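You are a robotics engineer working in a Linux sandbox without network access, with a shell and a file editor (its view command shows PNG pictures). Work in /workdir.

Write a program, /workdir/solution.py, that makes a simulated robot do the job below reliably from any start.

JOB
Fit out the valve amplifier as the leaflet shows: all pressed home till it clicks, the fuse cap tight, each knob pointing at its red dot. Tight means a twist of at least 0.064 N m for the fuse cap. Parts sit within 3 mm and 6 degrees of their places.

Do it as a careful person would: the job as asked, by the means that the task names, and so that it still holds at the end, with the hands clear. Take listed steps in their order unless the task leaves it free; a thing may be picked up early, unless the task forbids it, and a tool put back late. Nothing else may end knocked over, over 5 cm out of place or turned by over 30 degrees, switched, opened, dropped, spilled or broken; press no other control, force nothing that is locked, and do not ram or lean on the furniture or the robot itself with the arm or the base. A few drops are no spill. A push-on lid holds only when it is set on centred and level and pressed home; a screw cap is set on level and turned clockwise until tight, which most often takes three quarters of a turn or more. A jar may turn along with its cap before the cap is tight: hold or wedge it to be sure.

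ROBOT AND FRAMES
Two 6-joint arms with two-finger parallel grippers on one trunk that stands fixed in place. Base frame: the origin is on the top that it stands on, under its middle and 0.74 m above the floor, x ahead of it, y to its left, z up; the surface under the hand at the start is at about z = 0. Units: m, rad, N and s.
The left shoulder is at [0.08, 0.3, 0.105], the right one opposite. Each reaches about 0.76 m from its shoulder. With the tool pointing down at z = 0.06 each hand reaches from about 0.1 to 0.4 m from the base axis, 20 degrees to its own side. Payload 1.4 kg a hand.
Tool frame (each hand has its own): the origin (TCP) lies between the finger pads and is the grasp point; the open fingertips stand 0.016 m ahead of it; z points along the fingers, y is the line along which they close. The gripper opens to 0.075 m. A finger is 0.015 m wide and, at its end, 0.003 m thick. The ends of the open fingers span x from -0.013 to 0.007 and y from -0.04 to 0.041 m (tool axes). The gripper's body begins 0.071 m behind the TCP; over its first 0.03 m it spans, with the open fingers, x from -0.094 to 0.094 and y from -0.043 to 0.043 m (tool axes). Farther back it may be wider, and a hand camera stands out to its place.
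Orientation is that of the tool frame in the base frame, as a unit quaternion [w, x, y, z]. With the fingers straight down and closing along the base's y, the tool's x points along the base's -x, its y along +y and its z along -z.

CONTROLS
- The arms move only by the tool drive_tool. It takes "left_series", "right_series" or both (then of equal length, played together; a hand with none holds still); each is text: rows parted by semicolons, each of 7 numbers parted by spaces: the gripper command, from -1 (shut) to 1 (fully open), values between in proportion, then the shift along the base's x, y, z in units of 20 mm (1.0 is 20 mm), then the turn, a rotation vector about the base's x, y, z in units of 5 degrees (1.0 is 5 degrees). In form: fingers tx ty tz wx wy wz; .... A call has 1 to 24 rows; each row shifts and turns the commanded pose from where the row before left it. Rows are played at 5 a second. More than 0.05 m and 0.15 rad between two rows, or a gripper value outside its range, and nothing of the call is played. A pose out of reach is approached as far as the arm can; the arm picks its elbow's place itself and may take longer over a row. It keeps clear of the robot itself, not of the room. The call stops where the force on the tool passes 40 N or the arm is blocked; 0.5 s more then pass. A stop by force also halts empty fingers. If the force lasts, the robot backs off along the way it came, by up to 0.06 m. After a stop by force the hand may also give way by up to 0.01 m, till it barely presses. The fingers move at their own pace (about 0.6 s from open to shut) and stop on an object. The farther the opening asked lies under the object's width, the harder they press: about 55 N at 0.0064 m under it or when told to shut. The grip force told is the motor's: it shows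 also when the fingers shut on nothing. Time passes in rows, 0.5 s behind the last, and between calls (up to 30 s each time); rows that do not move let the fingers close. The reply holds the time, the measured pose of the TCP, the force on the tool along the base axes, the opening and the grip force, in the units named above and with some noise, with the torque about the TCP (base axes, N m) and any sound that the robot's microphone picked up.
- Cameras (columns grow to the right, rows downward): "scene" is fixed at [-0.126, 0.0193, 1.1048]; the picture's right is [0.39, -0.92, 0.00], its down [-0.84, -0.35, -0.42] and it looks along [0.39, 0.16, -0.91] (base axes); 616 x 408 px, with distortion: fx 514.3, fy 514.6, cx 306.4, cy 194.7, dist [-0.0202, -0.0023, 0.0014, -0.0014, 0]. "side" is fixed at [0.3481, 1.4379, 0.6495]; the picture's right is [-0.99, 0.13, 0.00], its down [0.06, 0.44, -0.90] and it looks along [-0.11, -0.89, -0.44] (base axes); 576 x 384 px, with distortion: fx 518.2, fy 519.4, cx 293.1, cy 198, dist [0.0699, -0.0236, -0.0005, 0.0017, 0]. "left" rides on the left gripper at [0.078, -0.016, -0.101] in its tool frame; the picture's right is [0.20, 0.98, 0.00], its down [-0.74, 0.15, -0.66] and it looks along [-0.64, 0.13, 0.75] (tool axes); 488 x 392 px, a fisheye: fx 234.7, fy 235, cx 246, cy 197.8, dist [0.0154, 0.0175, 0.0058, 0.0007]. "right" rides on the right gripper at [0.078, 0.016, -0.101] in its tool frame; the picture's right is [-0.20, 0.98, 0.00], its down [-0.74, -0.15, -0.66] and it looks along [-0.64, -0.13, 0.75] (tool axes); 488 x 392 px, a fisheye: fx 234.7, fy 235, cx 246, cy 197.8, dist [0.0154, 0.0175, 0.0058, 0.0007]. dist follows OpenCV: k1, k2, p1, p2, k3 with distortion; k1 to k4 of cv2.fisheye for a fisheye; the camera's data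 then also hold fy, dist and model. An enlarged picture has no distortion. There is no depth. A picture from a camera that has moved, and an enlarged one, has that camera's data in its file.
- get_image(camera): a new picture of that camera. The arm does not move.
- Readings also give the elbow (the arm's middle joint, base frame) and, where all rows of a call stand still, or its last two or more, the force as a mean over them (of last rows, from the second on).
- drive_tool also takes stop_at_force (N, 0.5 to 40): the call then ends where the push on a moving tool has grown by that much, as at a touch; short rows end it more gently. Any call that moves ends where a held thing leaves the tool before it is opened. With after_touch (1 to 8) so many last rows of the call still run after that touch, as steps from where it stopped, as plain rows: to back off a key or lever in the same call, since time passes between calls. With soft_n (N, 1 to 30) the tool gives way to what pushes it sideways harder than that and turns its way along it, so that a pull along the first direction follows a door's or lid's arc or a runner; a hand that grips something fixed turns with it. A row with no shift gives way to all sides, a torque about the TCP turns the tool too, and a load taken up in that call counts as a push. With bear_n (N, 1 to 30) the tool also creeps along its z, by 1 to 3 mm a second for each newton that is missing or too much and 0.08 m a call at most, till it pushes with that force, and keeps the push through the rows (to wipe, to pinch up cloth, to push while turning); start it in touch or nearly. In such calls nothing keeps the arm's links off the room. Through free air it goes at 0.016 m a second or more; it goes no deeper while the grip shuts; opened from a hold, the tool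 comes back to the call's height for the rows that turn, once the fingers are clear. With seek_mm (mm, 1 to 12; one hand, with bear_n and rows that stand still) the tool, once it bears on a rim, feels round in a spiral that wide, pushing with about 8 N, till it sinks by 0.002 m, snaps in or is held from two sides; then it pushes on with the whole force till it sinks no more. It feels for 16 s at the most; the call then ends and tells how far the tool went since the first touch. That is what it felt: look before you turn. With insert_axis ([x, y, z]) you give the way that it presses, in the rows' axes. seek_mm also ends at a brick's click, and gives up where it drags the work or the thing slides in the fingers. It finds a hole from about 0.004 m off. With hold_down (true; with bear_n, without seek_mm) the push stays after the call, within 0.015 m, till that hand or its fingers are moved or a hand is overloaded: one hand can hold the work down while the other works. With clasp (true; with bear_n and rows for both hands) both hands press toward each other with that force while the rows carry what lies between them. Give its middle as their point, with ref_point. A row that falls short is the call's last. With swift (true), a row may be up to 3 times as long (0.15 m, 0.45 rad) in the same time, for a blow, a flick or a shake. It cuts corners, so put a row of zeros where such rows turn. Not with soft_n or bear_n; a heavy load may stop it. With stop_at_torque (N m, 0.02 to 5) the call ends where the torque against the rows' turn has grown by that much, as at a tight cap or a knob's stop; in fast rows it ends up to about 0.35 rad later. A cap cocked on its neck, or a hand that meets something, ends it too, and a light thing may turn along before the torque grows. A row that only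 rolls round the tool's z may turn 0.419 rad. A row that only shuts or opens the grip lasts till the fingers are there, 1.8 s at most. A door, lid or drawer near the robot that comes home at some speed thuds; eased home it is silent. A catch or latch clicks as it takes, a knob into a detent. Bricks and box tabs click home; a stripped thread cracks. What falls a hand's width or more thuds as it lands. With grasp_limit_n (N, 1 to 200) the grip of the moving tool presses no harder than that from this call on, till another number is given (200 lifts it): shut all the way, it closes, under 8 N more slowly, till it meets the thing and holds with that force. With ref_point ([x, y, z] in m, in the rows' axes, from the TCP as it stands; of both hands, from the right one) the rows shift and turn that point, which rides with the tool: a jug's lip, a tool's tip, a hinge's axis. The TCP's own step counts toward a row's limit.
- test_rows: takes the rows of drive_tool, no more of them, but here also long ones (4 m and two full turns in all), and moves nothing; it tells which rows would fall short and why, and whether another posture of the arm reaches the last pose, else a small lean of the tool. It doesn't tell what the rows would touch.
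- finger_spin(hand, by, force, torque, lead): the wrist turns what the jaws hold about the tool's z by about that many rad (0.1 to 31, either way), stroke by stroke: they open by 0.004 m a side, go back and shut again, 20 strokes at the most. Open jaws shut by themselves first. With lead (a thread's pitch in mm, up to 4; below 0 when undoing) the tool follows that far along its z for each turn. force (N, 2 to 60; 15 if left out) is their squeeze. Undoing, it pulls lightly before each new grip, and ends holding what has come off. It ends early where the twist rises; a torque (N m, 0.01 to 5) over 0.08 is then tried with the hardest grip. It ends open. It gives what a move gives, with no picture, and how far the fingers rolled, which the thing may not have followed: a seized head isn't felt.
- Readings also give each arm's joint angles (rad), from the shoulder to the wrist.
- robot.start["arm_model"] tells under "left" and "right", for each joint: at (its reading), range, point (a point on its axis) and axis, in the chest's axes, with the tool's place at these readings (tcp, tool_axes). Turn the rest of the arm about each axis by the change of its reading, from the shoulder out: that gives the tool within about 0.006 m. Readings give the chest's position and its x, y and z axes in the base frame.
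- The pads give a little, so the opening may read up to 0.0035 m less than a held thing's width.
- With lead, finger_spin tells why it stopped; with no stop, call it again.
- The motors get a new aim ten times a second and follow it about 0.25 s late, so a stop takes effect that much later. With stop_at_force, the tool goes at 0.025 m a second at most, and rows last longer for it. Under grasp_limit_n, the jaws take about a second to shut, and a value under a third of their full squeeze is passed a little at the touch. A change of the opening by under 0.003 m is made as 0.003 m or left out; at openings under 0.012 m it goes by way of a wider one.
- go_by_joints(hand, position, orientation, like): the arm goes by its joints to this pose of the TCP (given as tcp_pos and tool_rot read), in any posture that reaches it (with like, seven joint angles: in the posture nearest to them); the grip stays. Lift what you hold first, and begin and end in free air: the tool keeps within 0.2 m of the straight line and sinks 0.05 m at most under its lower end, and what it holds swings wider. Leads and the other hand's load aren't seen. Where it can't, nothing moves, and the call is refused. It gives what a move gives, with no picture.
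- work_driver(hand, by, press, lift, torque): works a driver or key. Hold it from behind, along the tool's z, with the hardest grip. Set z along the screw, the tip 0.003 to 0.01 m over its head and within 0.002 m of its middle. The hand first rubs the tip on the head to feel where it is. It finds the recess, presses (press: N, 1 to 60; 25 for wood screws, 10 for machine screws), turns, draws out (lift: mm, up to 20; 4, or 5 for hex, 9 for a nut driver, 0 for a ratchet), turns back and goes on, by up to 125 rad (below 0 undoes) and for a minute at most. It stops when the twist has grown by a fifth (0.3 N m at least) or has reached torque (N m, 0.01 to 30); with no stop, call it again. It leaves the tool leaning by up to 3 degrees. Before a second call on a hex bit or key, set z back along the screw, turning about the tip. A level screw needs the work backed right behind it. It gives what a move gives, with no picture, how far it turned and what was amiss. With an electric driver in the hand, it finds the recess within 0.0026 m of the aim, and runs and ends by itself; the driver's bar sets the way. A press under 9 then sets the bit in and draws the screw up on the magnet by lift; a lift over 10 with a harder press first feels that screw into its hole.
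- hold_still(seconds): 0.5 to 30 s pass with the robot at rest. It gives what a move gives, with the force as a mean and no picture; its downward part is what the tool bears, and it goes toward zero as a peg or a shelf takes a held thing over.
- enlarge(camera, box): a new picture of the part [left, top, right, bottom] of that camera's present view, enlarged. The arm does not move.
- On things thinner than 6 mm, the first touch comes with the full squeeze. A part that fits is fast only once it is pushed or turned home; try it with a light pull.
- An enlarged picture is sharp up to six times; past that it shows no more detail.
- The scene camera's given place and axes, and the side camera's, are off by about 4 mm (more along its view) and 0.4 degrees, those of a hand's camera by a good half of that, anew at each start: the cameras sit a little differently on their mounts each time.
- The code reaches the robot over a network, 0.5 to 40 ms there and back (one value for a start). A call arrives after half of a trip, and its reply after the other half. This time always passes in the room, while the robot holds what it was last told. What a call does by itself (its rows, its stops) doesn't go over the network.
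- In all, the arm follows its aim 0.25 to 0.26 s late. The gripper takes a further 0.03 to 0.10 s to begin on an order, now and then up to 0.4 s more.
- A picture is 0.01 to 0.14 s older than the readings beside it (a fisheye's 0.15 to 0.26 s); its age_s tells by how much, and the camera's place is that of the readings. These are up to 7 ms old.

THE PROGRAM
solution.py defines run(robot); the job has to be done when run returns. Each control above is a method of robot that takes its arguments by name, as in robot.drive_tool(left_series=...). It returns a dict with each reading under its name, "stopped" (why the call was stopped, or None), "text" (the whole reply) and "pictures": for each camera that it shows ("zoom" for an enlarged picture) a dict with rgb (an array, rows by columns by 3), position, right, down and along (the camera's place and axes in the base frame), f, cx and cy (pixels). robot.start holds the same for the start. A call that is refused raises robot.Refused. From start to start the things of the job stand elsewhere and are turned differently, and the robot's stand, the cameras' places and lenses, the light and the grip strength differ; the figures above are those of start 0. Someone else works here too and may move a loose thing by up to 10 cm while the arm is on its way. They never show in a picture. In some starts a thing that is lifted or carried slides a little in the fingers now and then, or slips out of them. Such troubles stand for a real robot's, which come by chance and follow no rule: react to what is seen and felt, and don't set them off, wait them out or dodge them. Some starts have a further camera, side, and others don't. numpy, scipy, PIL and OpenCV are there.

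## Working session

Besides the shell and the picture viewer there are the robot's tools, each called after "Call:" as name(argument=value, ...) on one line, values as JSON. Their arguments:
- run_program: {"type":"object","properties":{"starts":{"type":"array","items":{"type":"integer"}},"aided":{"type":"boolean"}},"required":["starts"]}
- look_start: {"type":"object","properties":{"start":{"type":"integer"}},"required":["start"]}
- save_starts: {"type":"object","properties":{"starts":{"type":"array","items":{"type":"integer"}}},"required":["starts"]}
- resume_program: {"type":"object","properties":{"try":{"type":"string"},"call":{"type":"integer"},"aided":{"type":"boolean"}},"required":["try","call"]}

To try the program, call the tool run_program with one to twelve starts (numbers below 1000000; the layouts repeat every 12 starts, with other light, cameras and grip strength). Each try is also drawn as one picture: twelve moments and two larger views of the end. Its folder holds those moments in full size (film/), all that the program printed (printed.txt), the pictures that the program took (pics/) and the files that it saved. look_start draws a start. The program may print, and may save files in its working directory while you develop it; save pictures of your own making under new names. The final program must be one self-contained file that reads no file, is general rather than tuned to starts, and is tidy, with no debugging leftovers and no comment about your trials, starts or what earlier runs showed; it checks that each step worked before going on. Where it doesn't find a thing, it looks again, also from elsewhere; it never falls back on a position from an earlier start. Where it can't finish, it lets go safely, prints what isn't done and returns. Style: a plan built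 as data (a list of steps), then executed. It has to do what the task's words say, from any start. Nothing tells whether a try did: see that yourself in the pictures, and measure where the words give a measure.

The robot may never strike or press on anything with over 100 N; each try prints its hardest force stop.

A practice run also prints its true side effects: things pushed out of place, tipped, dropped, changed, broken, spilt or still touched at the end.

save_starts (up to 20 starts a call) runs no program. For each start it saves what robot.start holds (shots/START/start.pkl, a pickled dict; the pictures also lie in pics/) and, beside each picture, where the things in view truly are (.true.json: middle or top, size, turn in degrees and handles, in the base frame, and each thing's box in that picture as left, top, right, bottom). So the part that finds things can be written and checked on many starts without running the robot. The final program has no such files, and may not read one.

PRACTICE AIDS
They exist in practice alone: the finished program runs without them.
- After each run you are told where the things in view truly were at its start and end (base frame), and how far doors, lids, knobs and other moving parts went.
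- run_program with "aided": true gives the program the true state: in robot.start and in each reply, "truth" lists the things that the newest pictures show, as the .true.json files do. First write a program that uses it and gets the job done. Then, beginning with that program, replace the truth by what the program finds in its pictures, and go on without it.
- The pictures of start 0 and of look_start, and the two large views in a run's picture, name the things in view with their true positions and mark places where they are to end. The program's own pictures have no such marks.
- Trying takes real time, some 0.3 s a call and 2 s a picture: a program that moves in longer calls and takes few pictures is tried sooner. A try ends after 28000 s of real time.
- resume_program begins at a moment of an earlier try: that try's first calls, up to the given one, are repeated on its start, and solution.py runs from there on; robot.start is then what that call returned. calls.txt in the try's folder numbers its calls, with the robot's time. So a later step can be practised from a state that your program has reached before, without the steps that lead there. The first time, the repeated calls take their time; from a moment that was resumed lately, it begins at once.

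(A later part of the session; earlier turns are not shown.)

Call:
run_program(starts=[103,104,105,106,107,108,109,110,111,112,113,114], aided=true)

```text
start 103: the program ran to its end; ended at 1805 s after 1518 calls; force stops 0; side effects: none; picture: runs/029_start103/film.png
truly, at the start (base frame, m): valve amplifier chassis middle [0.24, 0.085, 0.057], turned 79.0 degrees; ceramic fuse middle [0.283, -0.254, 0.024], turned -87.0 degrees; output valve middle [0.161, 0.449, 0.015], turned 72.0 degrees; output valve middle [0.305, 0.385, 0.052], turned -90.0 degrees; rectifier valve middle [0.245, 0.315, 0.056], turned -90.0 degrees; preamp valve middle [0.18, 0.315, 0.042], turned -90.0 degrees; valve shield middle [0.342, -0.193, 0.052], turned -87.0 degrees; preamp valve middle [0.31, 0.315, 0.042], turned -90.0 degrees; valve shield middle [0.347, -0.309, 0.052], turned -87.0 degrees; pointer knob middle [0.218, -0.2, 0.029], turned -87.0 degrees; pointer knob middle [0.221, -0.258, 0.029], turned -87.0 degrees; pointer knob middle [0.224, -0.315, 0.029], turned -87.0 degrees; fuse cap middle [0.286, -0.312, 0.033], turned -87.0 degrees; pilot lens middle [0.28, -0.197, 0.029], turned -87.0 degrees; amplifier parts board middle [0.283, -0.254, 0.01], turned -87.0 degrees; valve block middle [0.245, 0.35, 0.01], turned -90.0 degrees
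truly, at the end (base frame, m): valve amplifier chassis middle [0.24, 0.085, 0.057], turned 79.0 degrees; ceramic fuse middle [0.271, 0.18, 0.075], turned -24.0 degrees; output valve middle [0.182, 0.04, 0.1], turned 14.0 degrees; output valve middle [0.193, 0.095, 0.1], turned -176.0 degrees; rectifier valve middle [0.204, 0.149, 0.104], turned -101.0 degrees; preamp valve middle [0.248, -0.051, 0.09], turned -145.0 degrees; valve shield middle [0.248, -0.051, 0.09], turned -12.0 degrees; preamp valve middle [0.238, 0.002, 0.09], turned -101.0 degrees; valve shield middle [0.238, 0.002, 0.09], turned 18.0 degrees; pointer knob middle [0.305, 0.144, 0.068], turned 78.0 degrees; pointer knob middle [0.294, 0.09, 0.068], turned 83.0 degrees; pointer knob middle [0.283, 0.036, 0.068], turned 79.0 degrees; fuse cap middle [0.271, 0.181, 0.083], turned 14.0 degrees; pilot lens middle [0.318, 0.207, 0.068], turned -131.0 degrees
yaw -0.2 F [0.31, -0.35, 2.09]
       fit#359 sight chassis @1495 share 0.65 n 354 step [0.1 0.1 0. ] [ 0.1 -0.1  0.1]
       fit#360 watch knob @1495 share 0.65 n 288 step [-0.1  0.1  0. ] [0.1 0.1 0. ]
       fit#361 watch knob @1495 share 0.65 n 288 step [-0.1  0.1  0. ] [0.1 0.1 0. ]
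   watch([right knob cost 4.0 lean 20 play 14 on chassis]) -> [-0.   0.1  1.2] tilt [0.5 0.6] yaw -0.2 inhand [-0.1 -0.  -0.2] [-0.1  0.3  0.2] w 23.0 TRUE [ 0.3 -0.5] z 0 tilt 1 yaw -1
     push 2 @1496 [-0.3  0.2  1.2] tilt [0.5 0.6] yaw -0.2 F [1.59, 0.45, 3.06]
     push 4 @1497 [-0.2 -0.1  0.6] tilt [0.3 0.5] yaw -0.1 F [-0.09, -1.04, 4.45]
     push 6 @1498 [ 0.2 -0.8  0. ] tilt [0.5 0.5] yaw -0.2 F [-0.56, -1.86, 5.46]
     push 8 @1499 [ 0.2 -0.8 -0.6] tilt [0.3 0.5] yaw -0.3 F [0.29, -1.19, 8.37]
     push 10 @1500 [-0.2 -0.8 -1.1] tilt [0.2 0.7] yaw -0.3 F [0.73, -0.1, 11.34]
     push 12 @1501 [-0.2 -1.  -1.8] tilt [0.3 0.6] yaw -0.1 F [0.41, -1.18, 13.01]
   !1502 drive_tool ['heard: snap']
     push 14 @1502 [-0.2 -1.9 -2.9] tilt [0.7 0.5] yaw -0.2 F [-0.98, -2.26, 13.88]
     push 7 @1503 [-0.2 -0.6 -1.6] tilt [0.1 0.4] yaw -0.3 F [0.23, -1.48, 7.25]
       fit#362 sight chassis @1511 share 0.66 n 353 step [0.2 1.1 0.5] [ 0.4 -0.  -0. ]
       fit#363 gauge knob @1511 share 0.55 n 398 step [ 0.1 -0.2  0.7] [-0.4 -0.  -0.2]
    gauge(right, knob) -> 1 [ 0.1 -0.2  0.7] [-0.4 -0.  -0.2]
   inspect([right knob cost 4.0 lean 20 play 14 on chassis]) ->  TRUE [ 0.3 -0.5] z -1 tilt 0 yaw -1
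 back_off() @1511 t 1788 cpu 179
The amplifier is fitted out.
END calls 1518 t 1805.3 cpu 180
....................................................................................................................................................................................................................................................................................................................................................................................................................................................................................................................................................................................................................................................................................................................................................................................................................................................................................................................................

start 104: the program ran to its end; ended at 1829 s after 1511 calls; force stops 0; side effects: none; picture: runs/029_start104/film.png
truly, at the start (base frame, m): valve amplifier chassis middle [0.247, 0.021, 0.057], turned -166.0 degrees; ceramic fuse middle [0.324, -0.249, 0.024], turned -88.0 degrees; output valve middle [0.198, 0.381, 0.052], turned -87.0 degrees; output valve middle [0.317, 0.387, 0.052], turned -87.0 degrees; rectifier valve middle [0.261, 0.314, 0.056], turned -87.0 degrees; preamp valve middle [0.196, 0.311, 0.042], turned -87.0 degrees; valve shield middle [0.384, -0.188, 0.052], turned -88.0 degrees; preamp valve middle [0.326, 0.317, 0.042], turned -87.0 degrees; valve shield middle [0.388, -0.304, 0.052], turned -88.0 degrees; pointer knob middle [0.26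, -0.193, 0.029], turned -88.0 degrees; pointer knob middle [0.262, -0.251, 0.029], turned -88.0 degrees; pointer knob middle [0.264, -0.309, 0.029], turned -88.0 degrees; fuse cap middle [0.326, -0.306, 0.033], turned -88.0 degrees; pilot lens middle [0.322, -0.191, 0.029], turned -88.0 degrees; amplifier parts board middle [0.324, -0.249, 0.01], turned -88.0 degrees; valve block middle [0.259, 0.349, 0.01], turned -87.0 degrees
truly, at the end (base frame, m): valve amplifier chassis middle [0.247, 0.021, 0.057], turned -166.0 degrees; output valve middle [0.259, -0.025, 0.1], turned -76.0 degrees; output valve middle [0.313, -0.012, 0.1], turned -106.0 degrees; rectifier valve middle [0.205, -0.039, 0.104], turned -90.0 degrees; preamp valve middle [0.367, 0.088, 0.09], turned 30.0 degrees; valve shield middle [0.367, 0.088, 0.09], turned -90.0 degrees; preamp valve middle [0.323, 0.055, 0.09], turned -150.0 degrees; valve shield middle [0.323, 0.055, 0.09], turned -1.0 degrees; pointer knob middle [0.22, 0.068, 0.068], turned -167.0 degrees; pointer knob middle [0.167, 0.054, 0.068], turned -165.0 degrees; pointer knob middle [0.273, 0.081, 0.068], turned -166.0 degrees; fuse cap middle [0.147, 0.008, 0.083], turned -45.0 degrees; pilot lens middle [0.104, 0.038, 0.068], turned 150.0 degrees
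55 n 262 step [0.  0.1 0.2] [ 0.2 -0.   0. ]
   watch([right knob cost 1.5 lean 0 play 14 on chassis]) -> [-0.2 -0.2  1.1] tilt [-0.3  0.1] yaw 0.5 inhand [0.4 0.  0.6] [-0.2  0.1  0.9] w 22.0 TRUE [0.6 0.4] z 0 tilt 0 yaw 0
     push 2 @1487 [-0.2 -0.2  1.1] tilt [-0.3  0.1] yaw 0.5 F [-0.23, -0.32, 0.93]
     push 4 @1488 [ 0.1 -0.4  0.8] tilt [-0.3  0. ] yaw 0.5 F [-0.62, -1.01, 2.38]
     push 6 @1489 [ 0.1 -0.4  0.4] tilt [-0.3  0.1] yaw 0.5 F [-0.24, 0.33, 5.19]
     push 8 @1490 [ 0.2 -0.4  0.1] tilt [-0.3 -0.1] yaw 0.4 F [0.15, 0.39, 7.35]
     push 10 @1491 [ 0.1 -0.4 -0.1] tilt [-0.3 -0.1] yaw 0.4 F [0.37, 1.42, 9.99]
     push 12 @1492 [-0.2 -0.5 -0.3] tilt [-0.3  0.1] yaw 0.4 F [0.36, 2.1, 12.44]
     push 14 @1493 [-0.  -0.7 -0.7] tilt [-0.5 -0. ] yaw 0.3 F [-0.05, 0.64, 13.13]
     push 16 @1494 [-0.2 -0.6 -1.1] tilt [-0.4 -0. ] yaw 0.4 F [0.34, 2.01, 15.68]
     push 18 @1495 [-0.2 -0.7 -1.5] tilt [-0.5 -0.1] yaw 0.2 F [0.6, 2.12, 18.35]
   !1496 drive_tool ['heard: snap']
     push 20 @1496 [ 0.1 -0.5 -2.6] tilt [-0.4  0.1] yaw 0.2 F [0.63, 1.83, 19.91]
     push 10 @1497 [-0.3 -0.  -1.2] tilt [-0.2  0.2] yaw 0.0 F [0.67, 0.62, 10.8]
       fit#360 sight chassis @1505 share 0.68 n 271 step [0.3 0.1 0.1] [ 0.1  0.  -0.1]
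       fit#361 gauge knob @1505 share 0.60 n 388 step [ 0.3 -0.   0.8] [-0.6  0.4 -0.4]
    gauge(right, knob) -> 1 [ 0.3 -0.   0.8] [-0.6  0.4 -0.4]
   inspect([right knob cost 1.5 lean 0 play 14 on chassis]) ->  TRUE [-0.4  0.6] z -1 tilt 0 yaw 1
 back_off() @1505 t 1812 cpu 135
The amplifier is fitted out.
END calls 1511 t 1828.8 cpu 135
....................................................................................................................................................................................................................................................................................................................................................................................................................................................................................................................................................................................................................................................................................................................................................................................................................................................................................................................................

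start 105: the program ran to its end; ended at 1794 s after 1579 calls; force stops 0; side effects: none; picture: runs/029_start105/film.png
truly, at the start (base frame, m): valve amplifier chassis middle [0.291, -0.221, 0.057], turned -74.0 degrees; ceramic fuse middle [0.267, -0.551, 0.024], turned -110.0 degrees; output valve middle [0.125, 0.148, 0.015], turned -43.0 degrees; output valve middle [0.305, 0.085, 0.052], turned -90.0 degrees; rectifier valve middle [0.245, 0.015, 0.056], turned -90.0 degrees; preamp valve middle [0.18, 0.015, 0.042], turned -90.0 degrees; valve shield middle [0.346, -0.518, 0.052], turned -110.0 degrees; preamp valve middle [0.31, 0.015, 0.042], turned -90.0 degrees; valve shield middle [0.306, -0.627, 0.052], turned -110.0 degrees; pointer knob middle [0.229, -0.476, 0.029], turned -110.0 degrees; pointer knob middle [0.209, -0.53, 0.029], turned -110.0 degrees; pointer knob middle [0.189, -0.585, 0.029], turned -110.0 degrees; fuse cap middle [0.248, -0.606, 0.033], turned -110.0 degrees; pilot lens middle [0.287, -0.497, 0.029], turned -110.0 degrees; blue shorts middle [0.414, 0.347, 0.031], its own corners (two of the hem, then the upper outer ends) [[0.381, 0.294, 0.001], [0.481, 0.255, 0.001], [0.483, 0.431, 0.001], [0.352, 0.374, 0.002]], the middle of its top edge [0.329, 0.432, 0.001], 20% lying open; amplifier leaflet middle [0.566, -0.413, 0.133], turned -95.0 degrees
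truly, at the end (base frame, m): valve amplifier chassis middle [0.291, -0.221, 0.057], turned -74.0 degrees; ceramic fuse middle [0.307, -0.321, 0.075], turned 2.0 degrees; output valve middle [0.321, -0.154, 0.1], turned 175.0 degrees; output valve middle [0.337, -0.208, 0.1], turned -179.0 degrees; rectifier valve middle [0.353, -0.261, 0.104], turned -135.0 degrees; preamp valve middle [0.255, -0.146, 0.09], turned -149.0 degrees; valve shield middle [0.255, -0.146, 0.09], turned -59.0 degrees; preamp valve middle [0.221, -0.104, 0.09], turned -13.0 degrees; valve shield middle [0.221, -0.104, 0.09], turned 31.0 degrees; pointer knob middle [0.245, -0.25, 0.068], turned -74.0 degrees; pointer knob middle [0.23, -0.197, 0.068], turned -73.0 degrees; pointer knob middle [0.261, -0.303, 0.068], turned -72.0 degrees; fuse cap middle [0.307, -0.32, 0.083], turned -29.0 degrees; pilot lens middle [0.279, -0.365, 0.068], turned -104.0 degrees
.1 -0.1] [ 0.  -0.   0.1]
       fit#374 watch knob @1557 share 0.65 n 298 step [ 0. -0. -0.] [ 0.   0.1 -0. ]
       fit#375 watch knob @1557 share 0.65 n 298 step [ 0.1 -0.  -0. ] [ 0.   0.1 -0. ]
   watch([right knob cost 1.8 lean 11 play 14 on chassis]) -> [ 0.1 -0.2  0.9] tilt [0.1 0.4] yaw -0.2 inhand [0. 0. 0.] [ 0.  -0.1 -0.1] w 23.0 TRUE [ 0.3 -0.4] z 0 tilt 0 yaw 1
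     push 2 @1558 [ 0.1 -0.2  0.9] tilt [0.1 0.4] yaw -0.2 F [0.17, -0.14, 2.9]
     push 4 @1559 [-0.   0.   0.8] tilt [-0.1  0.3] yaw -0.1 F [0.21, -0.45, 5.36]
     push 6 @1560 [-0.1 -0.1  0.7] tilt [0.  0.3] yaw -0.1 F [-0.07, -0.15, 6.1]
     push 8 @1561 [-0.1  0.2  0.4] tilt [-0.2  0.1] yaw -0.1 F [-0.4, -0.09, 8.98]
     push 10 @1562 [-0.1  0.3  0.3] tilt [-0.2  0.1] yaw -0.1 F [0.74, -0.62, 10.79]
     push 12 @1563 [-0.2 -0.  -0.1] tilt [-0.1  0.1] yaw -0.1 F [-0.27, -0.18, 12.53]
     push 14 @1564 [-0.1 -0.  -0.2] tilt [-0.1  0.4] yaw -0.1 F [-0.79, -0.75, 13.84]
   !1565 drive_tool ['heard: snap']
     push 16 @1565 [-0.3 -0.  -1.1] tilt [-0.2  0.1] yaw -0.0 F [0.02, -0.54, 15.84]
     push 8 @1566 [-0.2 -0.2 -0.8] tilt [-0.   0.3] yaw -0.0 F [0.08, -0.47, 8.37]
       fit#376 sight chassis @1574 share 0.66 n 367 step [ 0.2 -0.2  0.1] [-0.2  0.1 -0.1]
       fit#377 gauge knob @1574 share 0.62 n 374 step [ 0.1  0.1 -0.1] [ 0.2 -0.1  2.2]
    gauge(right, knob) -> 1 [ 0.1  0.1 -0.1] [ 0.2 -0.1  2.2]
   inspect([right knob cost 1.8 lean 11 play 14 on chassis]) ->  TRUE [0.6 0.6] z -1 tilt 0 yaw 2
 back_off() @1574 t 1782 cpu 203
The amplifier is fitted out.
END calls 1579 t 1794.2 cpu 203
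....................................................................................................................................................................................................................................................................................................................................................................................................................................................................................................................................................................................................................................................................................................................................................................................................................................................................................................................................

start 106: the program ran to its end; ended at 1908 s after 1660 calls; force stops 0; side effects: none; picture: runs/029_start106/film.png
truly, at the start (base frame, m): valve amplifier chassis middle [0.286, 0.32, 0.057], turned 85.0 degrees; ceramic fuse middle [0.313, -0.003, 0.024], turned -88.0 degrees; output valve middle [0.11, 0.678, 0.015], turned 9.0 degrees; output valve middle [0.311, 0.634, 0.052], turned -89.0 degrees; rectifier valve middle [0.252, 0.563, 0.056], turned -89.0 degrees; preamp valve middle [0.187, 0.562, 0.042], turned -89.0 degrees; valve shield middle [0.373, 0.058, 0.052], turned -88.0 degrees; preamp valve middle [0.317, 0.564, 0.042], turned -89.0 degrees; valve shield middle [0.378, -0.058, 0.052], turned -88.0 degrees; pointer knob middle [0.249, 0.053, 0.029], turned -88.0 degrees; pointer knob middle [0.251, -0.005, 0.029], turned -88.0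 degrees; pointer knob middle [0.254, -0.063, 0.029], turned -88.0 degrees; fuse cap middle [0.316, -0.061, 0.033], turned -88.0 degrees; pilot lens middle [0.311, 0.055, 0.029], turned -88.0 degrees; red band t-shirt middle [0.377, -0.223, 0.037], its own corners (two of the hem, then the upper outer ends) [[0.436, -0.197, 0.001], [0.386, -0.244, 0.001], [0.272, -0.211, 0.006], [0.351, -0.182, 0.001]], the middle of its top edge [0.365, -0.209, 0.076], 16% lying open; amplifier leaflet middle [0.548, 0.144, 0.133], turned -84.0 degrees
truly, at the end (base frame, m): valve amplifier chassis middle [0.286, 0.32, 0.057], turned 85.0 degrees; ceramic fuse middle [0.306, 0.418, 0.075], turned 101.0 degrees; output valve middle [0.233, 0.268, 0.1], turned 81.0 degrees; output valve middle [0.238, 0.324, 0.101], turned -65.0 degrees; rectifier valve middle [0.243, 0.38, 0.104], turned -170.0 degrees; preamp valve middle [0.293, 0.237, 0.09], turned -139.0 degrees; valve shield middle [0.293, 0.237, 0.09], turned -35.0 degrees; preamp valve middle [0.309, 0.185, 0.09], turned -125.0 degrees; valve shield middle [0.309, 0.185, 0.09], turned -140.0 degrees; pointer knob middle [0.343, 0.385, 0.068], turned 85.0 degrees; pointer knob middle [0.334, 0.276, 0.068], turned 85.0 degrees; pointer knob middle [0.339, 0.33, 0.068], turned 84.0 degrees; fuse cap middle [0.306, 0.419, 0.083], turned -35.0 degrees; pilot lens middle [0.349, 0.45, 0.068], turned -50.0 degrees
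 280 step [0.1 0.  0. ] [ 0.  -0.1 -0.1]
   watch([left knob cost 1.4 lean 0 play 14 on chassis]) -> [-0.1 -0.   0.9] tilt [-0.4  0.1] yaw -0.3 inhand [0.  0.  0.1] [ 0.  -0.2 -0.6] w 22.3 TRUE [-0.3  0.9] z 0 tilt 1 yaw 0
     push 2 @1639 [-0.1 -0.   0.9] tilt [-0.4  0.1] yaw -0.3 F [-0.22, -0.03, 1.98]
     push 4 @1640 [ 0.2 -0.   0.7] tilt [-0.3  0. ] yaw -0.3 F [-0.16, -0.5, 4.49]
     push 6 @1641 [ 0.2 -0.   0.7] tilt [-0.3  0. ] yaw -0.3 F [0.25, 0.23, 6.37]
     push 8 @1642 [0.2 0.  0.5] tilt [0.  0.2] yaw -0.1 F [-0.29, -0.1, 7.79]
     push 10 @1643 [ 0.3 -0.1  0.3] tilt [0.  0.2] yaw -0.2 F [0.41, 0.04, 9.73]
     push 12 @1644 [ 0.2 -0.2 -0.1] tilt [0.  0.2] yaw -0.2 F [0.84, 0.32, 13.29]
     push 14 @1645 [ 0.3 -0.1 -0.3] tilt [0.  0.1] yaw -0.2 F [-0.08, -0.06, 13.38]
   !1646 drive_tool ['heard: snap']
     push 16 @1646 [ 0.5 -0.5 -1.5] tilt [0.  0.2] yaw -0.2 F [0.63, 0.65, 15.84]
     push 8 @1647 [ 0.3 -0.2 -0.6] tilt [-0.   0.3] yaw 0.0 F [0.14, 0.46, 8.35]
       fit#394 sight chassis @1655 share 0.76 n 353 step [-0.2  0.1  0.3] [ 0.1 -0.2 -0.1]
       fit#395 gauge knob @1655 share 0.63 n 386 step [-0.1  0.1  0.5] [-0.3 -0.  -0.2]
    gauge(left, knob) -> 1 [-0.1  0.1  0.5] [-0.3 -0.  -0.2]
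   inspect([left knob cost 1.4 lean 0 play 14 on chassis]) ->  TRUE [-0.3  0.9] z -1 tilt 0 yaw 0
 back_off() @1655 t 1896 cpu 243
   !1659 drive_tool ['left hand out of reach, approached as far as the arm can: row 15 (row 15: joint 4 at its end (1 is at the shoulder); short by 0.004 m and 0.0 rad)']
The amplifier is fitted out.
END calls 1660 t 1908.0 cpu 243
....................................................................................................................................................................................................................................................................................................................................................................................................................................................................................................................................................................................................................................................................................................................................................................................................................................................................................................................................

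start 107: the program ran to its end; ended at 1728 s after 1388 calls; force stops 0; side effects: none; picture: runs/029_start107/film.png
truly, at the start (base frame, m): valve amplifier chassis middle [0.248, 0.069, 0.057], turned 3.0 degrees; ceramic fuse middle [0.25, -0.173, 0.024], turned -61.0 degrees; output valve middle [0.123, 0.43, 0.015], turned -49.0 degrees; output valve middle [0.305, 0.385, 0.052], turned -90.0 degrees; rectifier valve middle [0.245, 0.315, 0.056], turned -90.0 degrees; preamp valve middle [0.18, 0.315, 0.042], turned -90.0 degrees; valve shield middle [0.277, -0.092, 0.052], turned -61.0 degrees; preamp valve middle [0.31, 0.315, 0.042], turned -90.0 degrees; valve shield middle [0.333, -0.194, 0.052], turned -61.0 degrees; pointer knob middle [0.168, -0.152, 0.029], turned -61.0 degrees; pointer knob middle [0.196, -0.203, 0.029], turned -61.0 degrees; pointer knob middle [0.224, -0.254, 0.029], turned -61.0 degrees; fuse cap middle [0.278, -0.224, 0.033], turned -61.0 degrees; pilot lens middle [0.222, -0.122, 0.029], turned -61.0 degrees; valve block middle [0.245, 0.35, 0.01], turned -90.0 degrees; red band t-shirt middle [0.377, -0.473, 0.037], its own corners (two of the hem, then the upper outer ends) [[0.436, -0.447, 0.001], [0.386, -0.494, 0.001], [0.272, -0.461, 0.006], [0.351, -0.432, 0.001]], the middle of its top edge [0.365, -0.459, 0.076], 16% lying open
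truly, at the end (base frame, m): valve amplifier chassis middle [0.248, 0.069, 0.057], turned 3.0 degrees; ceramic fuse middle [0.348, 0.062, 0.075], turned 49.0 degrees; output valve middle [0.19, 0.114, 0.1], turned 178.0 degrees; output valve middle [0.246, 0.117, 0.1], turned -102.0 degrees; rectifier valve middle [0.302, 0.119, 0.104], turned -133.0 degrees; preamp valve middle [0.118, 0.027, 0.09], turned 76.0 degrees; valve shield middle [0.167, 0.051, 0.09], turned -72.0 degrees; preamp valve middle [0.167, 0.051, 0.09], turned -162.0 degrees; valve shield middle [0.118, 0.027, 0.09], turned -12.0 degrees; pointer knob middle [0.168, -0.152, 0.029], turned -61.0 degrees; pointer knob middle [0.196, -0.203, 0.029], turned -61.0 degrees; pointer knob middle [0.224, -0.254, 0.029], turned -61.0 degrees; fuse cap middle [0.311, 0.088, 0.066], turned -36.0 degrees; pilot lens middle [0.222, -0.122, 0.029], turned -61.0 degrees
 -0.6] [-0.1 -0.1 -0.3]
       fit#292 sight chassis @1294 share 0.63 n 494 step [-0.3  0.3  0.4] [ 0.   0.3 -0.1]
       fit#293 sight chassis @1299 share 0.65 n 464 step [ 0.5  0.3 -0. ] [ 0.1 -0.1  0.1]
    mean_torque(6) -> 0
       fit#294 sight chassis @1312 share 0.67 n 433 step [0.2 0.  0.1] [0.2 0.  0. ]
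tightening the fuse cap: the fingers missed the fuse cap
 back_off() @1317 t 1638 cpu 196
 wrench() -> [left fuse cap cost 12.3 lean 0 play 0 on chassis]
       fit#295 sight chassis @1324 share 0.61 n 422 step [-0.4 -0.1 -0.4] [-0.1  0.  -0.2]
       fit#296 sight chassis @1327 share 0.60 n 479 step [-0.3  0.1  0.5] [ 0.1  0.2 -0. ]
       fit#297 sight chassis @1332 share 0.61 n 470 step [ 0.6  0.2 -0.3] [ 0.  -0.1  0.1]
    mean_torque(6) -> 2.891e-19
       fit#298 sight chassis @1345 share 0.62 n 432 step [-0.   0.2  0.9] [0.  0.2 0.3]
tightening the fuse cap: the fingers missed the fuse cap
 back_off() @1349 t 1675 cpu 197
 wrench() -> [left fuse cap cost 12.3 lean 0 play 0 on chassis]
       fit#299 sight chassis @1356 share 0.60 n 416 step [-0.5 -0.6 -0.8] [-0.1 -0.1 -0.4]
       fit#300 sight chassis @1359 share 0.61 n 477 step [0.6 0.7 0.4] [0.2 0.  0.1]
       fit#301 sight chassis @1364 share 0.61 n 466 step [ 0.1  0.2 -0. ] [-0.  -0.   0.1]
    mean_torque(6) -> 0.01
       fit#302 sight chassis @1377 share 0.62 n 431 step [0.4 0.  0.3] [0.2 0.1 0.2]
tightening the fuse cap: the fingers missed the fuse cap
 back_off() @1382 t 1712 cpu 199
Not done: tightening the fuse cap, pilot lens, left knob, middle knob, right knob
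END calls 1388 t 1727.9 cpu 199
....................................................................................................................................................................................................................................................................................................................................................................................................................................................................................................................................................................................................................................................................................................................................................................................................................................................................................................................................

start 108: the program ran to its end; ended at 1792 s after 1568 calls; force stops 0; side effects: none; picture: runs/029_start108/film.png
truly, at the start (base frame, m): valve amplifier chassis middle [0.293, 0.282, 0.057], turned -83.0 degrees; ceramic fuse middle [0.286, -0.048, 0.024], turned -59.0 degrees; output valve middle [0.137, 0.647, 0.015], turned -55.0 degrees; output valve middle [0.305, 0.585, 0.052], turned -90.0 degrees; rectifier valve middle [0.245, 0.515, 0.056], turned -90.0 degrees; preamp valve middle [0.18, 0.515, 0.042], turned -90.0 degrees; valve shield middle [0.309, 0.034, 0.052], turned -59.0 degrees; preamp valve middle [0.31, 0.515, 0.042], turned -90.0 degrees; valve shield middle [0.369, -0.065, 0.052], turned -59.0 degrees; pointer knob middle [0.203, -0.03, 0.029], turned -59.0 degrees; pointer knob middle [0.233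, -0.08, 0.029], turned -59.0 degrees; pointer knob middle [0.263, -0.13, 0.029], turned -59.0 degrees; fuse cap middle [0.316, -0.097, 0.033], turned -59.0 degrees; pilot lens middle [0.256, 0.002, 0.029], turned -59.0 degrees; red band t-shirt middle [0.377, -0.272, 0.037], its own corners (two of the hem, then the upper outer ends) [[0.436, -0.247, 0.001], [0.386, -0.294, 0.001], [0.271, -0.261, 0.006], [0.351, -0.232, 0.001]], the middle of its top edge [0.364, -0.255, 0.073], 17% lying open; amplifier leaflet middle [0.556, 0.133, 0.133], turned -84.0 degrees
truly, at the end (base frame, m): valve amplifier chassis middle [0.293, 0.282, 0.057], turned -83.0 degrees; ceramic fuse middle [0.293, 0.182, 0.075], turned -114.0 degrees; output valve middle [0.334, 0.344, 0.1], turned 61.0 degrees; output valve middle [0.34, 0.288, 0.1], turned 172.0 degrees; rectifier valve middle [0.347, 0.232, 0.104], turned -144.0 degrees; preamp valve middle [0.269, 0.362, 0.09], turned 157.0 degrees; valve shield middle [0.269, 0.362, 0.09], turned -53.0 degrees; preamp valve middle [0.242, 0.409, 0.09], turned -53.0 degrees; valve shield middle [0.242, 0.409, 0.09], turned -38.0 degrees; pointer knob middle [0.243, 0.261, 0.068], turned -83.0 degrees; pointer knob middle [0.236, 0.316, 0.068], turned -82.0 degrees; pointer knob middle [0.249, 0.207, 0.068], turned -85.0 degrees; fuse cap middle [0.293, 0.182, 0.083], turned 22.0 degrees; pilot lens middle [0.257, 0.142, 0.068], turned -53.0 degrees; valve block middle [0.245, 0.55, 0.01], turned -90.0 degrees
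 [ 0.  0. -0.] [-0.1 -0.   0.4]
       fit#367 watch knob @1543 share 0.60 n 332 step [ 0.  0. -0.] [-0.1 -0.   0.3]
   watch([right knob cost 1.9 lean 30 play 14 on chassis]) -> [0.  0.  1.3] tilt [-0.2  0.4] yaw 0.7 inhand [0. 0. 0.] [ 0.1 -0.  -0.5] w 23.0 TRUE [-0.8  0.2] z 0 tilt 0 yaw -1
     push 2 @1544 [-0.4  0.3  1.2] tilt [-0.3  0.4] yaw 0.4 F [-0.43, -2.0, 0.93]
     push 4 @1545 [-0.3 -0.1  0.8] tilt [-0.4  0.5] yaw 0.4 F [-0.79, -1.39, 3.46]
     push 6 @1546 [ 0.3 -0.6  0.4] tilt [-0.1  0.3] yaw 0.4 F [-0.66, -0.94, 5.09]
     push 8 @1547 [-0.6 -0.7 -0.4] tilt [-0.2  0.5] yaw 0.6 F [-0.53, -0.74, 7.45]
     push 10 @1548 [-1.5 -0.5 -0.7] tilt [-0.3  0.6] yaw 0.5 F [-0.66, -1.22, 10.1]
     push 12 @1549 [-0.3 -1.1 -1.4] tilt [-0.1  0.6] yaw 0.6 F [-0.35, -0.53, 11.56]
     push 14 @1550 [-1.5 -1.6 -1.8] tilt [-0.4  0.7] yaw 0.5 F [-0.79, -1.6, 13.68]
     push 16 @1551 [-1.3 -2.2 -2.5] tilt [-0.2  0.7] yaw 0.5 F [-0.39, -0.7, 16.2]
   !1552 drive_tool ['heard: snap']
     push 18 @1552 [-2.4 -3.  -4. ] tilt [-0.5  0.9] yaw 0.5 F [-0.31, -0.11, 17.61]
     push 9 @1553 [-1.1 -1.1 -1.8] tilt [-0.1  0.3] yaw 0.4 F [-0.43, -0.33, 9.84]
       fit#368 sight chassis @1561 share 0.63 n 550 step [0.2 0.6 0.6] [ 0.1  0.2 -0.1]
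       fit#369 gauge knob @1561 share 0.67 n 368 step [ 0.  -0.2  0.1] [-0.  -0.  -1.9]
    gauge(right, knob) -> 1 [ 0.  -0.2  0.1] [-0.  -0.  -1.9]
   inspect([right knob cost 1.9 lean 30 play 14 on chassis]) ->  TRUE [-0.9 -0.8] z -1 tilt 0 yaw -2
 back_off() @1561 t 1773 cpu 160
The amplifier is fitted out.
END calls 1568 t 1791.7 cpu 161
....................................................................................................................................................................................................................................................................................................................................................................................................................................................................................................................................................................................................................................................................................................................................................................................................................................................................................................................................

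start 109: the program ran to its end; ended at 2011 s after 1686 calls; force stops 1, the hardest at 40 N; side effects: none; picture: runs/029_start109/film.png
truly, at the start (base frame, m): valve amplifier chassis middle [0.251, 0.059, 0.057], turned 0.0 degrees; ceramic fuse middle [0.29, -0.169, 0.024], turned -71.0 degrees; output valve middle [0.116, 0.435, 0.015], turned -95.0 degrees; output valve middle [0.305, 0.385, 0.052], turned -90.0 degrees; rectifier valve middle [0.245, 0.315, 0.056], turned -90.0 degrees; preamp valve middle [0.18, 0.315, 0.042], turned -90.0 degrees; valve shield middle [0.329, -0.094, 0.052], turned -71.0 degrees; preamp valve middle [0.31, 0.315, 0.042], turned -90.0 degrees; valve shield middle [0.367, -0.203, 0.052], turned -71.0 degrees; pointer knob middle [0.212, -0.134, 0.029], turned -71.0 degrees; pointer knob middle [0.231, -0.189, 0.029], turned -71.0 degrees; pointer knob middle [0.25, -0.244, 0.029], turned -71.0 degrees; fuse cap middle [0.309, -0.223, 0.033], turned -71.0 degrees; pilot lens middle [0.271, -0.114, 0.029], turned -71.0 degrees; valve block middle [0.245, 0.35, 0.01], turned -90.0 degrees; red band t-shirt middle [0.377, -0.473, 0.037], its own corners (two of the hem, then the upper outer ends) [[0.436, -0.447, 0.001], [0.386, -0.494, 0.001], [0.272, -0.461, 0.006], [0.351, -0.432, 0.001]], the middle of its top edge [0.365, -0.459, 0.076], 16% lying open
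truly, at the end (base frame, m): valve amplifier chassis middle [0.251, 0.059, 0.057], turned 0.0 degrees; output valve middle [0.195, 0.106, 0.101], turned 162.0 degrees; output valve middle [0.251, 0.107, 0.1], turned -105.0 degrees; rectifier valve middle [0.307, 0.107, 0.104], turned -150.0 degrees; valve shield middle [0.169, 0.045, 0.09], turned -105.0 degrees; preamp valve middle [0.169, 0.045, 0.09], turned -165.0 degrees; valve shield middle [0.119, 0.024, 0.09], turned -165.0 degrees; pointer knob middle [0.266, 0.007, 0.068], turned 0.0 degrees; pointer knob middle [0.321, 0.007, 0.068], turned 1.0 degrees; pointer knob middle [0.211, 0.007, 0.068], turned 0.0 degrees; fuse cap middle [0.351, 0.047, 0.083], turned 0.0 degrees; pilot lens middle [0.386, 0.007, 0.068], turned -90.0 degrees
hassis @1663 share 0.64 n 237 step [ 0.3 -0.  -0. ] [ 0.  -0.  -0.1]
       fit#399 watch knob @1663 share 0.66 n 296 step [ 0. -0.  0.] [-0.1 -0.1 -0. ]
       fit#400 watch knob @1663 share 0.66 n 296 step [ 0. -0.  0.] [-0.1 -0.1  0. ]
   watch([right knob cost 1.7 lean 10 play 14 on chassis]) -> [0.3 0.5 1.2] tilt [0.3 0.3] yaw 0.1 inhand [-0.  -0.   0.1] [ 0.1 -0.1  0.4] w 22.9 TRUE [0. 0.] z 0 tilt 0 yaw 1
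     push 2 @1664 [0.3 0.5 1.1] tilt [0.3 0.3] yaw 0.1 F [0.01, 0.2, 1.67]
     push 4 @1665 [0.2 0.4 0.8] tilt [0.3 0.3] yaw -0.0 F [0.57, 0.03, 3.89]
     push 6 @1666 [-0.2  0.4  0.4] tilt [0.3 0.3] yaw -0.0 F [0.26, 0.45, 6.12]
     push 8 @1667 [-0.2  0.1 -0.2] tilt [0.2 0.2] yaw -0.0 F [-0.08, 0.73, 8.43]
     push 10 @1668 [-0.8  0.4 -0.3] tilt [0.3 0.3] yaw -0.0 F [0.85, 0.8, 10.22]
     push 12 @1669 [-0.9 -0.  -0.7] tilt [0.4 0.4] yaw -0.1 F [0.11, 0.25, 10.48]
     push 14 @1670 [-0.7 -0.3 -1.4] tilt [0.3 0.4] yaw -0.1 F [0.68, 0.31, 13.79]
   !1671 drive_tool ['heard: snap']
     push 16 @1671 [-0.7 -0.4 -2.6] tilt [0.6 0.6] yaw -0.1 F [-0.09, 0.11, 14.59]
     push 8 @1672 [-0.5  0.4 -1.4] tilt [0.1 0.2] yaw -0.1 F [0.9, 0.7, 8.44]
       fit#401 sight chassis @1680 share 0.69 n 382 step [0.1 0.3 0. ] [-0.1  0.1 -0.2]
       fit#402 gauge knob @1680 share 0.65 n 378 step [ 0.2  0.1 -0.1] [ 0.2 -0.4  1.4]
    gauge(right, knob) -> 1 [ 0.2  0.1 -0.1] [ 0.2 -0.4  1.4]
   inspect([right knob cost 1.7 lean 10 play 14 on chassis]) ->  TRUE [0. 0.] z -1 tilt 0 yaw 1
 back_off() @1680 t 1994 cpu 219
The amplifier is fitted out.
END calls 1686 t 2010.8 cpu 219
....................................................................................................................................................................................................................................................................................................................................................................................................................................................................................................................................................................................................................................................................................................................................................................................................................................................................................................................................

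start 110: the program ran to its end; ended at 1780 s after 1546 calls; force stops 0; side effects: none; picture: runs/029_start110/film.png
truly, at the start (base frame, m): valve amplifier chassis middle [0.302, 0.084, 0.057], turned -99.0 degrees; ceramic fuse middle [0.241, -0.215, 0.024], turned -96.0 degrees; output valve middle [0.185, 0.385, 0.052], turned -90.0 degrees; output valve middle [0.305, 0.385, 0.052], turned -90.0 degrees; rectifier valve middle [0.245, 0.315, 0.056], turned -90.0 degrees; preamp valve middle [0.18, 0.315, 0.042], turned -90.0 degrees; valve shield middle [0.308, -0.164, 0.052], turned -96.0 degrees; preamp valve middle [0.31, 0.315, 0.042], turned -90.0 degrees; valve shield middle [0.297, -0.279, 0.052], turned -96.0 degrees; pointer knob middle [0.185, -0.151, 0.029], turned -96.0 degrees; pointer knob middle [0.179, -0.209, 0.029], turned -96.0 degrees; pointer knob middle [0.173, -0.267, 0.029], turned -96.0 degrees; fuse cap middle [0.235, -0.273, 0.033], turned -96.0 degrees; pilot lens middle [0.247, -0.158, 0.029], turned -96.0 degrees; valve block middle [0.245, 0.35, 0.01], turned -90.0 degrees; red band t-shirt middle [0.377, -0.473, 0.037], its own corners (two of the hem, then the upper outer ends) [[0.436, -0.447, 0.001], [0.386, -0.494, 0.001], [0.272, -0.461, 0.006], [0.351, -0.432, 0.001]], the middle of its top edge [0.365, -0.459, 0.076], 16% lying open
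truly, at the end (base frame, m): valve amplifier chassis middle [0.302, 0.084, 0.057], turned -99.0 degrees; ceramic fuse middle [0.275, -0.013, 0.075], turned 6.0 degrees; output valve middle [0.358, 0.132, 0.101], turned -159.0 degrees; output valve middle [0.35, 0.077, 0.1], turned 141.0 degrees; rectifier valve middle [0.341, 0.021, 0.104], turned -99.0 degrees; preamp valve middle [0.288, 0.22, 0.09], turned -24.0 degrees; valve shield middle [0.301, 0.167, 0.09], turned -114.0 degrees; preamp valve middle [0.301, 0.167, 0.09], turned -129.0 degrees; valve shield middle [0.288, 0.22, 0.09], turned -159.0 degrees; pointer knob middle [0.257, 0.131, 0.068], turned -100.0 degrees; pointer knob middle [0.248, 0.077, 0.068], turned -103.0 degrees; pointer knob middle [0.24, 0.023, 0.068], turned -98.0 degrees; fuse cap middle [0.275, -0.013, 0.083], turned 66.0 degrees; pilot lens middle [0.23, -0.041, 0.068], turned 6.0 degrees
-0.1 F [-0.89, -1.79, 1.06]
       fit#367 sight chassis @1524 share 0.66 n 403 step [-0.2 -0.2 -0. ] [-0. -0.  0.]
       fit#368 watch knob @1524 share 0.52 n 270 step [-0.2  0.1  0.1] [0. 0. 0.]
       fit#369 watch knob @1524 share 0.52 n 270 step [-0.2  0.1  0.1] [0.  0.  0.1]
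   watch([right knob cost 1.4 lean 1 play 14 on chassis]) -> [-0.   0.4  0.7] tilt [-0.4  0.4] yaw -0.1 inhand [-0.1 -0.1  0.2] [-0.2  0.3  3.6] w 21.8 TRUE [-0.1  0.3] z 0 tilt 1 yaw 1
     push 2 @1525 [-0.1  0.4  0.6] tilt [-0.4  0.4] yaw -0.1 F [-0.56, -1.32, 1.51]
     push 4 @1526 [-0.   0.3  0.4] tilt [-0.4  0.5] yaw -0.1 F [-0.38, -0.23, 3.72]
     push 6 @1527 [ 0.1 -0.1  0. ] tilt [-0.6  0.6] yaw 0.1 F [-0.38, -0.11, 5.98]
     push 8 @1528 [-0.3  0.3 -0.5] tilt [-0.5  0.4] yaw 0.1 F [-0.73, -0.61, 7.9]
     push 10 @1529 [-0.3  0.2 -0.7] tilt [-0.9  0.4] yaw 0.1 F [-1.08, -0.52, 9.53]
     push 12 @1530 [-0.6  0.  -1.3] tilt [-0.6  0.4] yaw 0.1 F [-0.69, 0.53, 11.79]
   !1531 drive_tool ['heard: snap']
     push 14 @1531 [-0.9 -0.1 -2.4] tilt [-0.7  0.4] yaw 0.2 F [-0.84, 0.23, 13.88]
     push 7 @1532 [-0.2 -0.2 -1.5] tilt [-0.7  0.3] yaw -0.3 F [-1.13, -0.14, 5.67]
       fit#370 sight chassis @1540 share 0.67 n 425 step [0.4 0.2 0.4] [-0.   0.  -0.1]
       fit#371 gauge knob @1540 share 0.60 n 388 step [0.1 0.1 0.5] [-0.6  0.1  0.5]
    gauge(right, knob) -> 1 [0.1 0.1 0.5] [-0.6  0.1  0.5]
   inspect([right knob cost 1.4 lean 1 play 14 on chassis]) ->  TRUE [-0.1  0.3] z -1 tilt 0 yaw 1
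 back_off() @1540 t 1763 cpu 148
The amplifier is fitted out.
END calls 1546 t 1779.8 cpu 149
....................................................................................................................................................................................................................................................................................................................................................................................................................................................................................................................................................................................................................................................................................................................................................................................................................................................................................................................................

start 111: the program ran to its end; ended at 2107 s after 1741 calls; force stops 0; side effects: none; picture: runs/029_start111/film.png
truly, at the start (base frame, m): valve amplifier chassis middle [0.269, 0.071, 0.057], turned 82.0 degrees; ceramic fuse middle [0.245, -0.25, 0.024], turned -104.0 degrees; output valve middle [0.17, 0.448, 0.015], turned -110.0 degrees; output valve middle [0.314, 0.376, 0.052], turned -96.0 degrees; rectifier valve middle [0.247, 0.312, 0.056], turned -96.0 degrees; preamp valve middle [0.182, 0.319, 0.042], turned -96.0 degrees; valve shield middle [0.319, -0.208, 0.052], turned -104.0 degrees; preamp valve middle [0.311, 0.306, 0.042], turned -96.0 degrees; valve shield middle [0.292, -0.321, 0.052], turned -104.0 degrees; pointer knob middle [0.199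, -0.179, 0.029], turned -104.0 degrees; pointer knob middle [0.185, -0.235, 0.029], turned -104.0 degrees; pointer knob middle [0.171, -0.292, 0.029], turned -104.0 degrees; fuse cap middle [0.232, -0.306, 0.033], turned -104.0 degrees; pilot lens middle [0.259, -0.193, 0.029], turned -104.0 degrees; valve block middle [0.25, 0.347, 0.01], turned -96.0 degrees; amplifier parts board middle [0.245, -0.25, 0.01], turned -104.0 degrees
truly, at the end (base frame, m): valve amplifier chassis middle [0.269, 0.071, 0.057], turned 82.0 degrees; ceramic fuse middle [0.246, -0.25, 0.024], turned -16.0 degrees; output valve middle [0.214, 0.022, 0.1], turned 47.0 degrees; output valve middle [0.221, 0.078, 0.1], turned 172.0 degrees; rectifier valve middle [0.229, 0.133, 0.104], turned -128.0 degrees; preamp valve middle [0.286, -0.064, 0.09], turned -157.0 degrees; valve shield middle [0.286, -0.064, 0.09], turned -38.0 degrees; preamp valve middle [0.272, -0.012, 0.09], turned -98.0 degrees; valve shield middle [0.272, -0.012, 0.09], turned -98.0 degrees; pointer knob middle [0.199, -0.179, 0.029], turned -104.0 degrees; pointer knob middle [0.186, -0.235, 0.029], turned -104.0 degrees; pointer knob middle [0.172, -0.291, 0.029], turned -104.0 degrees; fuse cap middle [0.232, -0.306, 0.033], turned -104.0 degrees; pilot lens middle [0.26, -0.193, 0.029], turned -104.0 degrees
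 -0. ]
   watch([right fuse cost 1.4 lean 27 play 14 on parts board]) -> [-0.1  0.2 16.1] tilt [-0.4  0.2] yaw 0.2 inhand [-0.3  0.1 -0.2] [-0.  -0.3 -0. ] w 4.8
     push 2 @1719 [-2.3 -1.2 12.1] tilt [-0.5  0.8] yaw 0.1 F [0.13, 0.07, -0.14]
     push 2 @1720 [-2.3 -0.7 11.8] tilt [-0.5  1. ] yaw -0.0 F [-0.72, -0.48, 2.18]
     push 2.5 @1721 [-2.2 -0.8 11.8] tilt [-0.6  1.1] yaw 0.0 F [-0.91, -0.78, 2.13]
     push 2 stir 3 @1722 [-0.1  1.2  9.7] tilt [-0.4  1. ] yaw 0.0 F [0.44, -0.04, 0.14]
     push 2 @1723 [-0.   0.8  8.6] tilt [-0.4  1. ] yaw 0.0 F [0.19, 0.18, 0.42]
     push 2 @1724 [-0.3  0.2  7.8] tilt [-0.4  1. ] yaw -0.0 F [0.76, 0.64, 0.57]
     push 2 @1725 [0.5 0.4 7.1] tilt [-0.4  1. ] yaw -0.0 F [-0.06, 0.25, 0.18]
     push 2.5 @1726 [0.5 0.2 5.1] tilt [-0.3  1.1] yaw 0.0 F [0.04, 1.16, 0.57]
     push 2 @1727 [0.4 0.1 4.3] tilt [-0.3  1.1] yaw 0.0 F [0.03, 0.59, 0.49]
     push 2 @1728 [0.2 0.3 2.7] tilt [-0.3  1. ] yaw 0.0 F [-0.2, 0.15, 0.21]
     push 2 @1729 [0.4 0.1 2.3] tilt [-0.3  1. ] yaw 0.0 F [-0.07, 0.61, 0.42]
     push 2.5 @1730 [0.2 0.3 1. ] tilt [-0.2  1. ] yaw -0.0 F [0.48, 0.89, 0.72]
     push 2 @1731 [0.7 0.4 0.8] tilt [-0.2  0.9] yaw 0.1 F [-0.03, 0.06, 0.5]
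     push 2.5 @1732 [ 0.2  0.2 -0.2] tilt [-0.2  0.9] yaw -0.0 F [0.75, 0.58, 1.94]
     push 2 @1733 [ 0.2  0.1 -0.2] tilt [-0.2  0.9] yaw -0.0 F [0.61, 0.22, 1.68]
     push 2.5 @1734 [ 0.2  0.6 -0.2] tilt [-0.1  0.8] yaw 0.0 F [0.25, -0.63, 2.98]
Not done: fuse, fuse cap, tightening the fuse cap, pilot lens, left knob, middle knob, right knob
END calls 1741 t 2106.9 cpu 439
....................................................................................................................................................................................................................................................................................................................................................................................................................................................................................................................................................................................................................................................................................................................................................................................................................................................................................................................................

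start 112: the program ran to its end; ended at 1757 s after 1523 calls; force stops 0; side effects: none; picture: runs/029_start112/film.png
truly, at the start (base frame, m): valve amplifier chassis middle [0.277, 0.288, 0.057], turned -83.0 degrees; ceramic fuse middle [0.271, -0.025, 0.024], turned -90.0 degrees; output valve middle [0.06, 0.631, 0.015], turned 80.0 degrees; output valve middle [0.255, 0.585, 0.052], turned -90.0 degrees; rectifier valve middle [0.195, 0.515, 0.056], turned -90.0 degrees; preamp valve middle [0.13, 0.515, 0.042], turned -90.0 degrees; valve shield middle [0.332, 0.034, 0.052], turned -90.0 degrees; preamp valve middle [0.26, 0.515, 0.042], turned -90.0 degrees; valve shield middle [0.333, -0.082, 0.052], turned -90.0 degrees; pointer knob middle [0.208, 0.033, 0.029], turned -90.0 degrees; pointer knob middle [0.209, -0.025, 0.029], turned -90.0 degrees; pointer knob middle [0.209, -0.083, 0.029], turned -90.0 degrees; fuse cap middle [0.271, -0.083, 0.033], turned -90.0 degrees; pilot lens middle [0.27, 0.033, 0.029], turned -90.0 degrees; red band t-shirt middle [0.327, -0.273, 0.037], its own corners (two of the hem, then the upper outer ends) [[0.386, -0.247, 0.001], [0.336, -0.294, 0.001], [0.222, -0.261, 0.006], [0.301, -0.232, 0.001]], the middle of its top edge [0.315, -0.259, 0.076], 16% lying open; amplifier leaflet middle [0.527, 0.141, 0.133], turned -92.0 degrees
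truly, at the end (base frame, m): valve amplifier chassis middle [0.277, 0.289, 0.057], turned -83.0 degrees; ceramic fuse middle [0.277, 0.188, 0.075], turned -159.0 degrees; output valve middle [0.318, 0.35, 0.1], turned 76.0 degrees; output valve middle [0.324, 0.294, 0.1], turned 142.0 degrees; rectifier valve middle [0.331, 0.239, 0.104], turned -159.0 degrees; preamp valve middle [0.253, 0.368, 0.09], turned 142.0 degrees; valve shield middle [0.253, 0.368, 0.09], turned -83.0 degrees; preamp valve middle [0.226, 0.416, 0.09], turned -53.0 degrees; valve shield middle [0.226, 0.416, 0.09], turned -53.0 degrees; pointer knob middle [0.227, 0.268, 0.068], turned -83.0 degrees; pointer knob middle [0.22, 0.322, 0.068], turned -83.0 degrees; pointer knob middle [0.233, 0.213, 0.068], turned -84.0 degrees; fuse cap middle [0.276, 0.188, 0.083], turned -24.0 degrees; pilot lens middle [0.241, 0.148, 0.068], turned -83.0 degrees; valve block middle [0.195, 0.549, 0.01], turned -90.0 degrees
ep [ 0.  0. -0.] [ 0.1  0.  -0. ]
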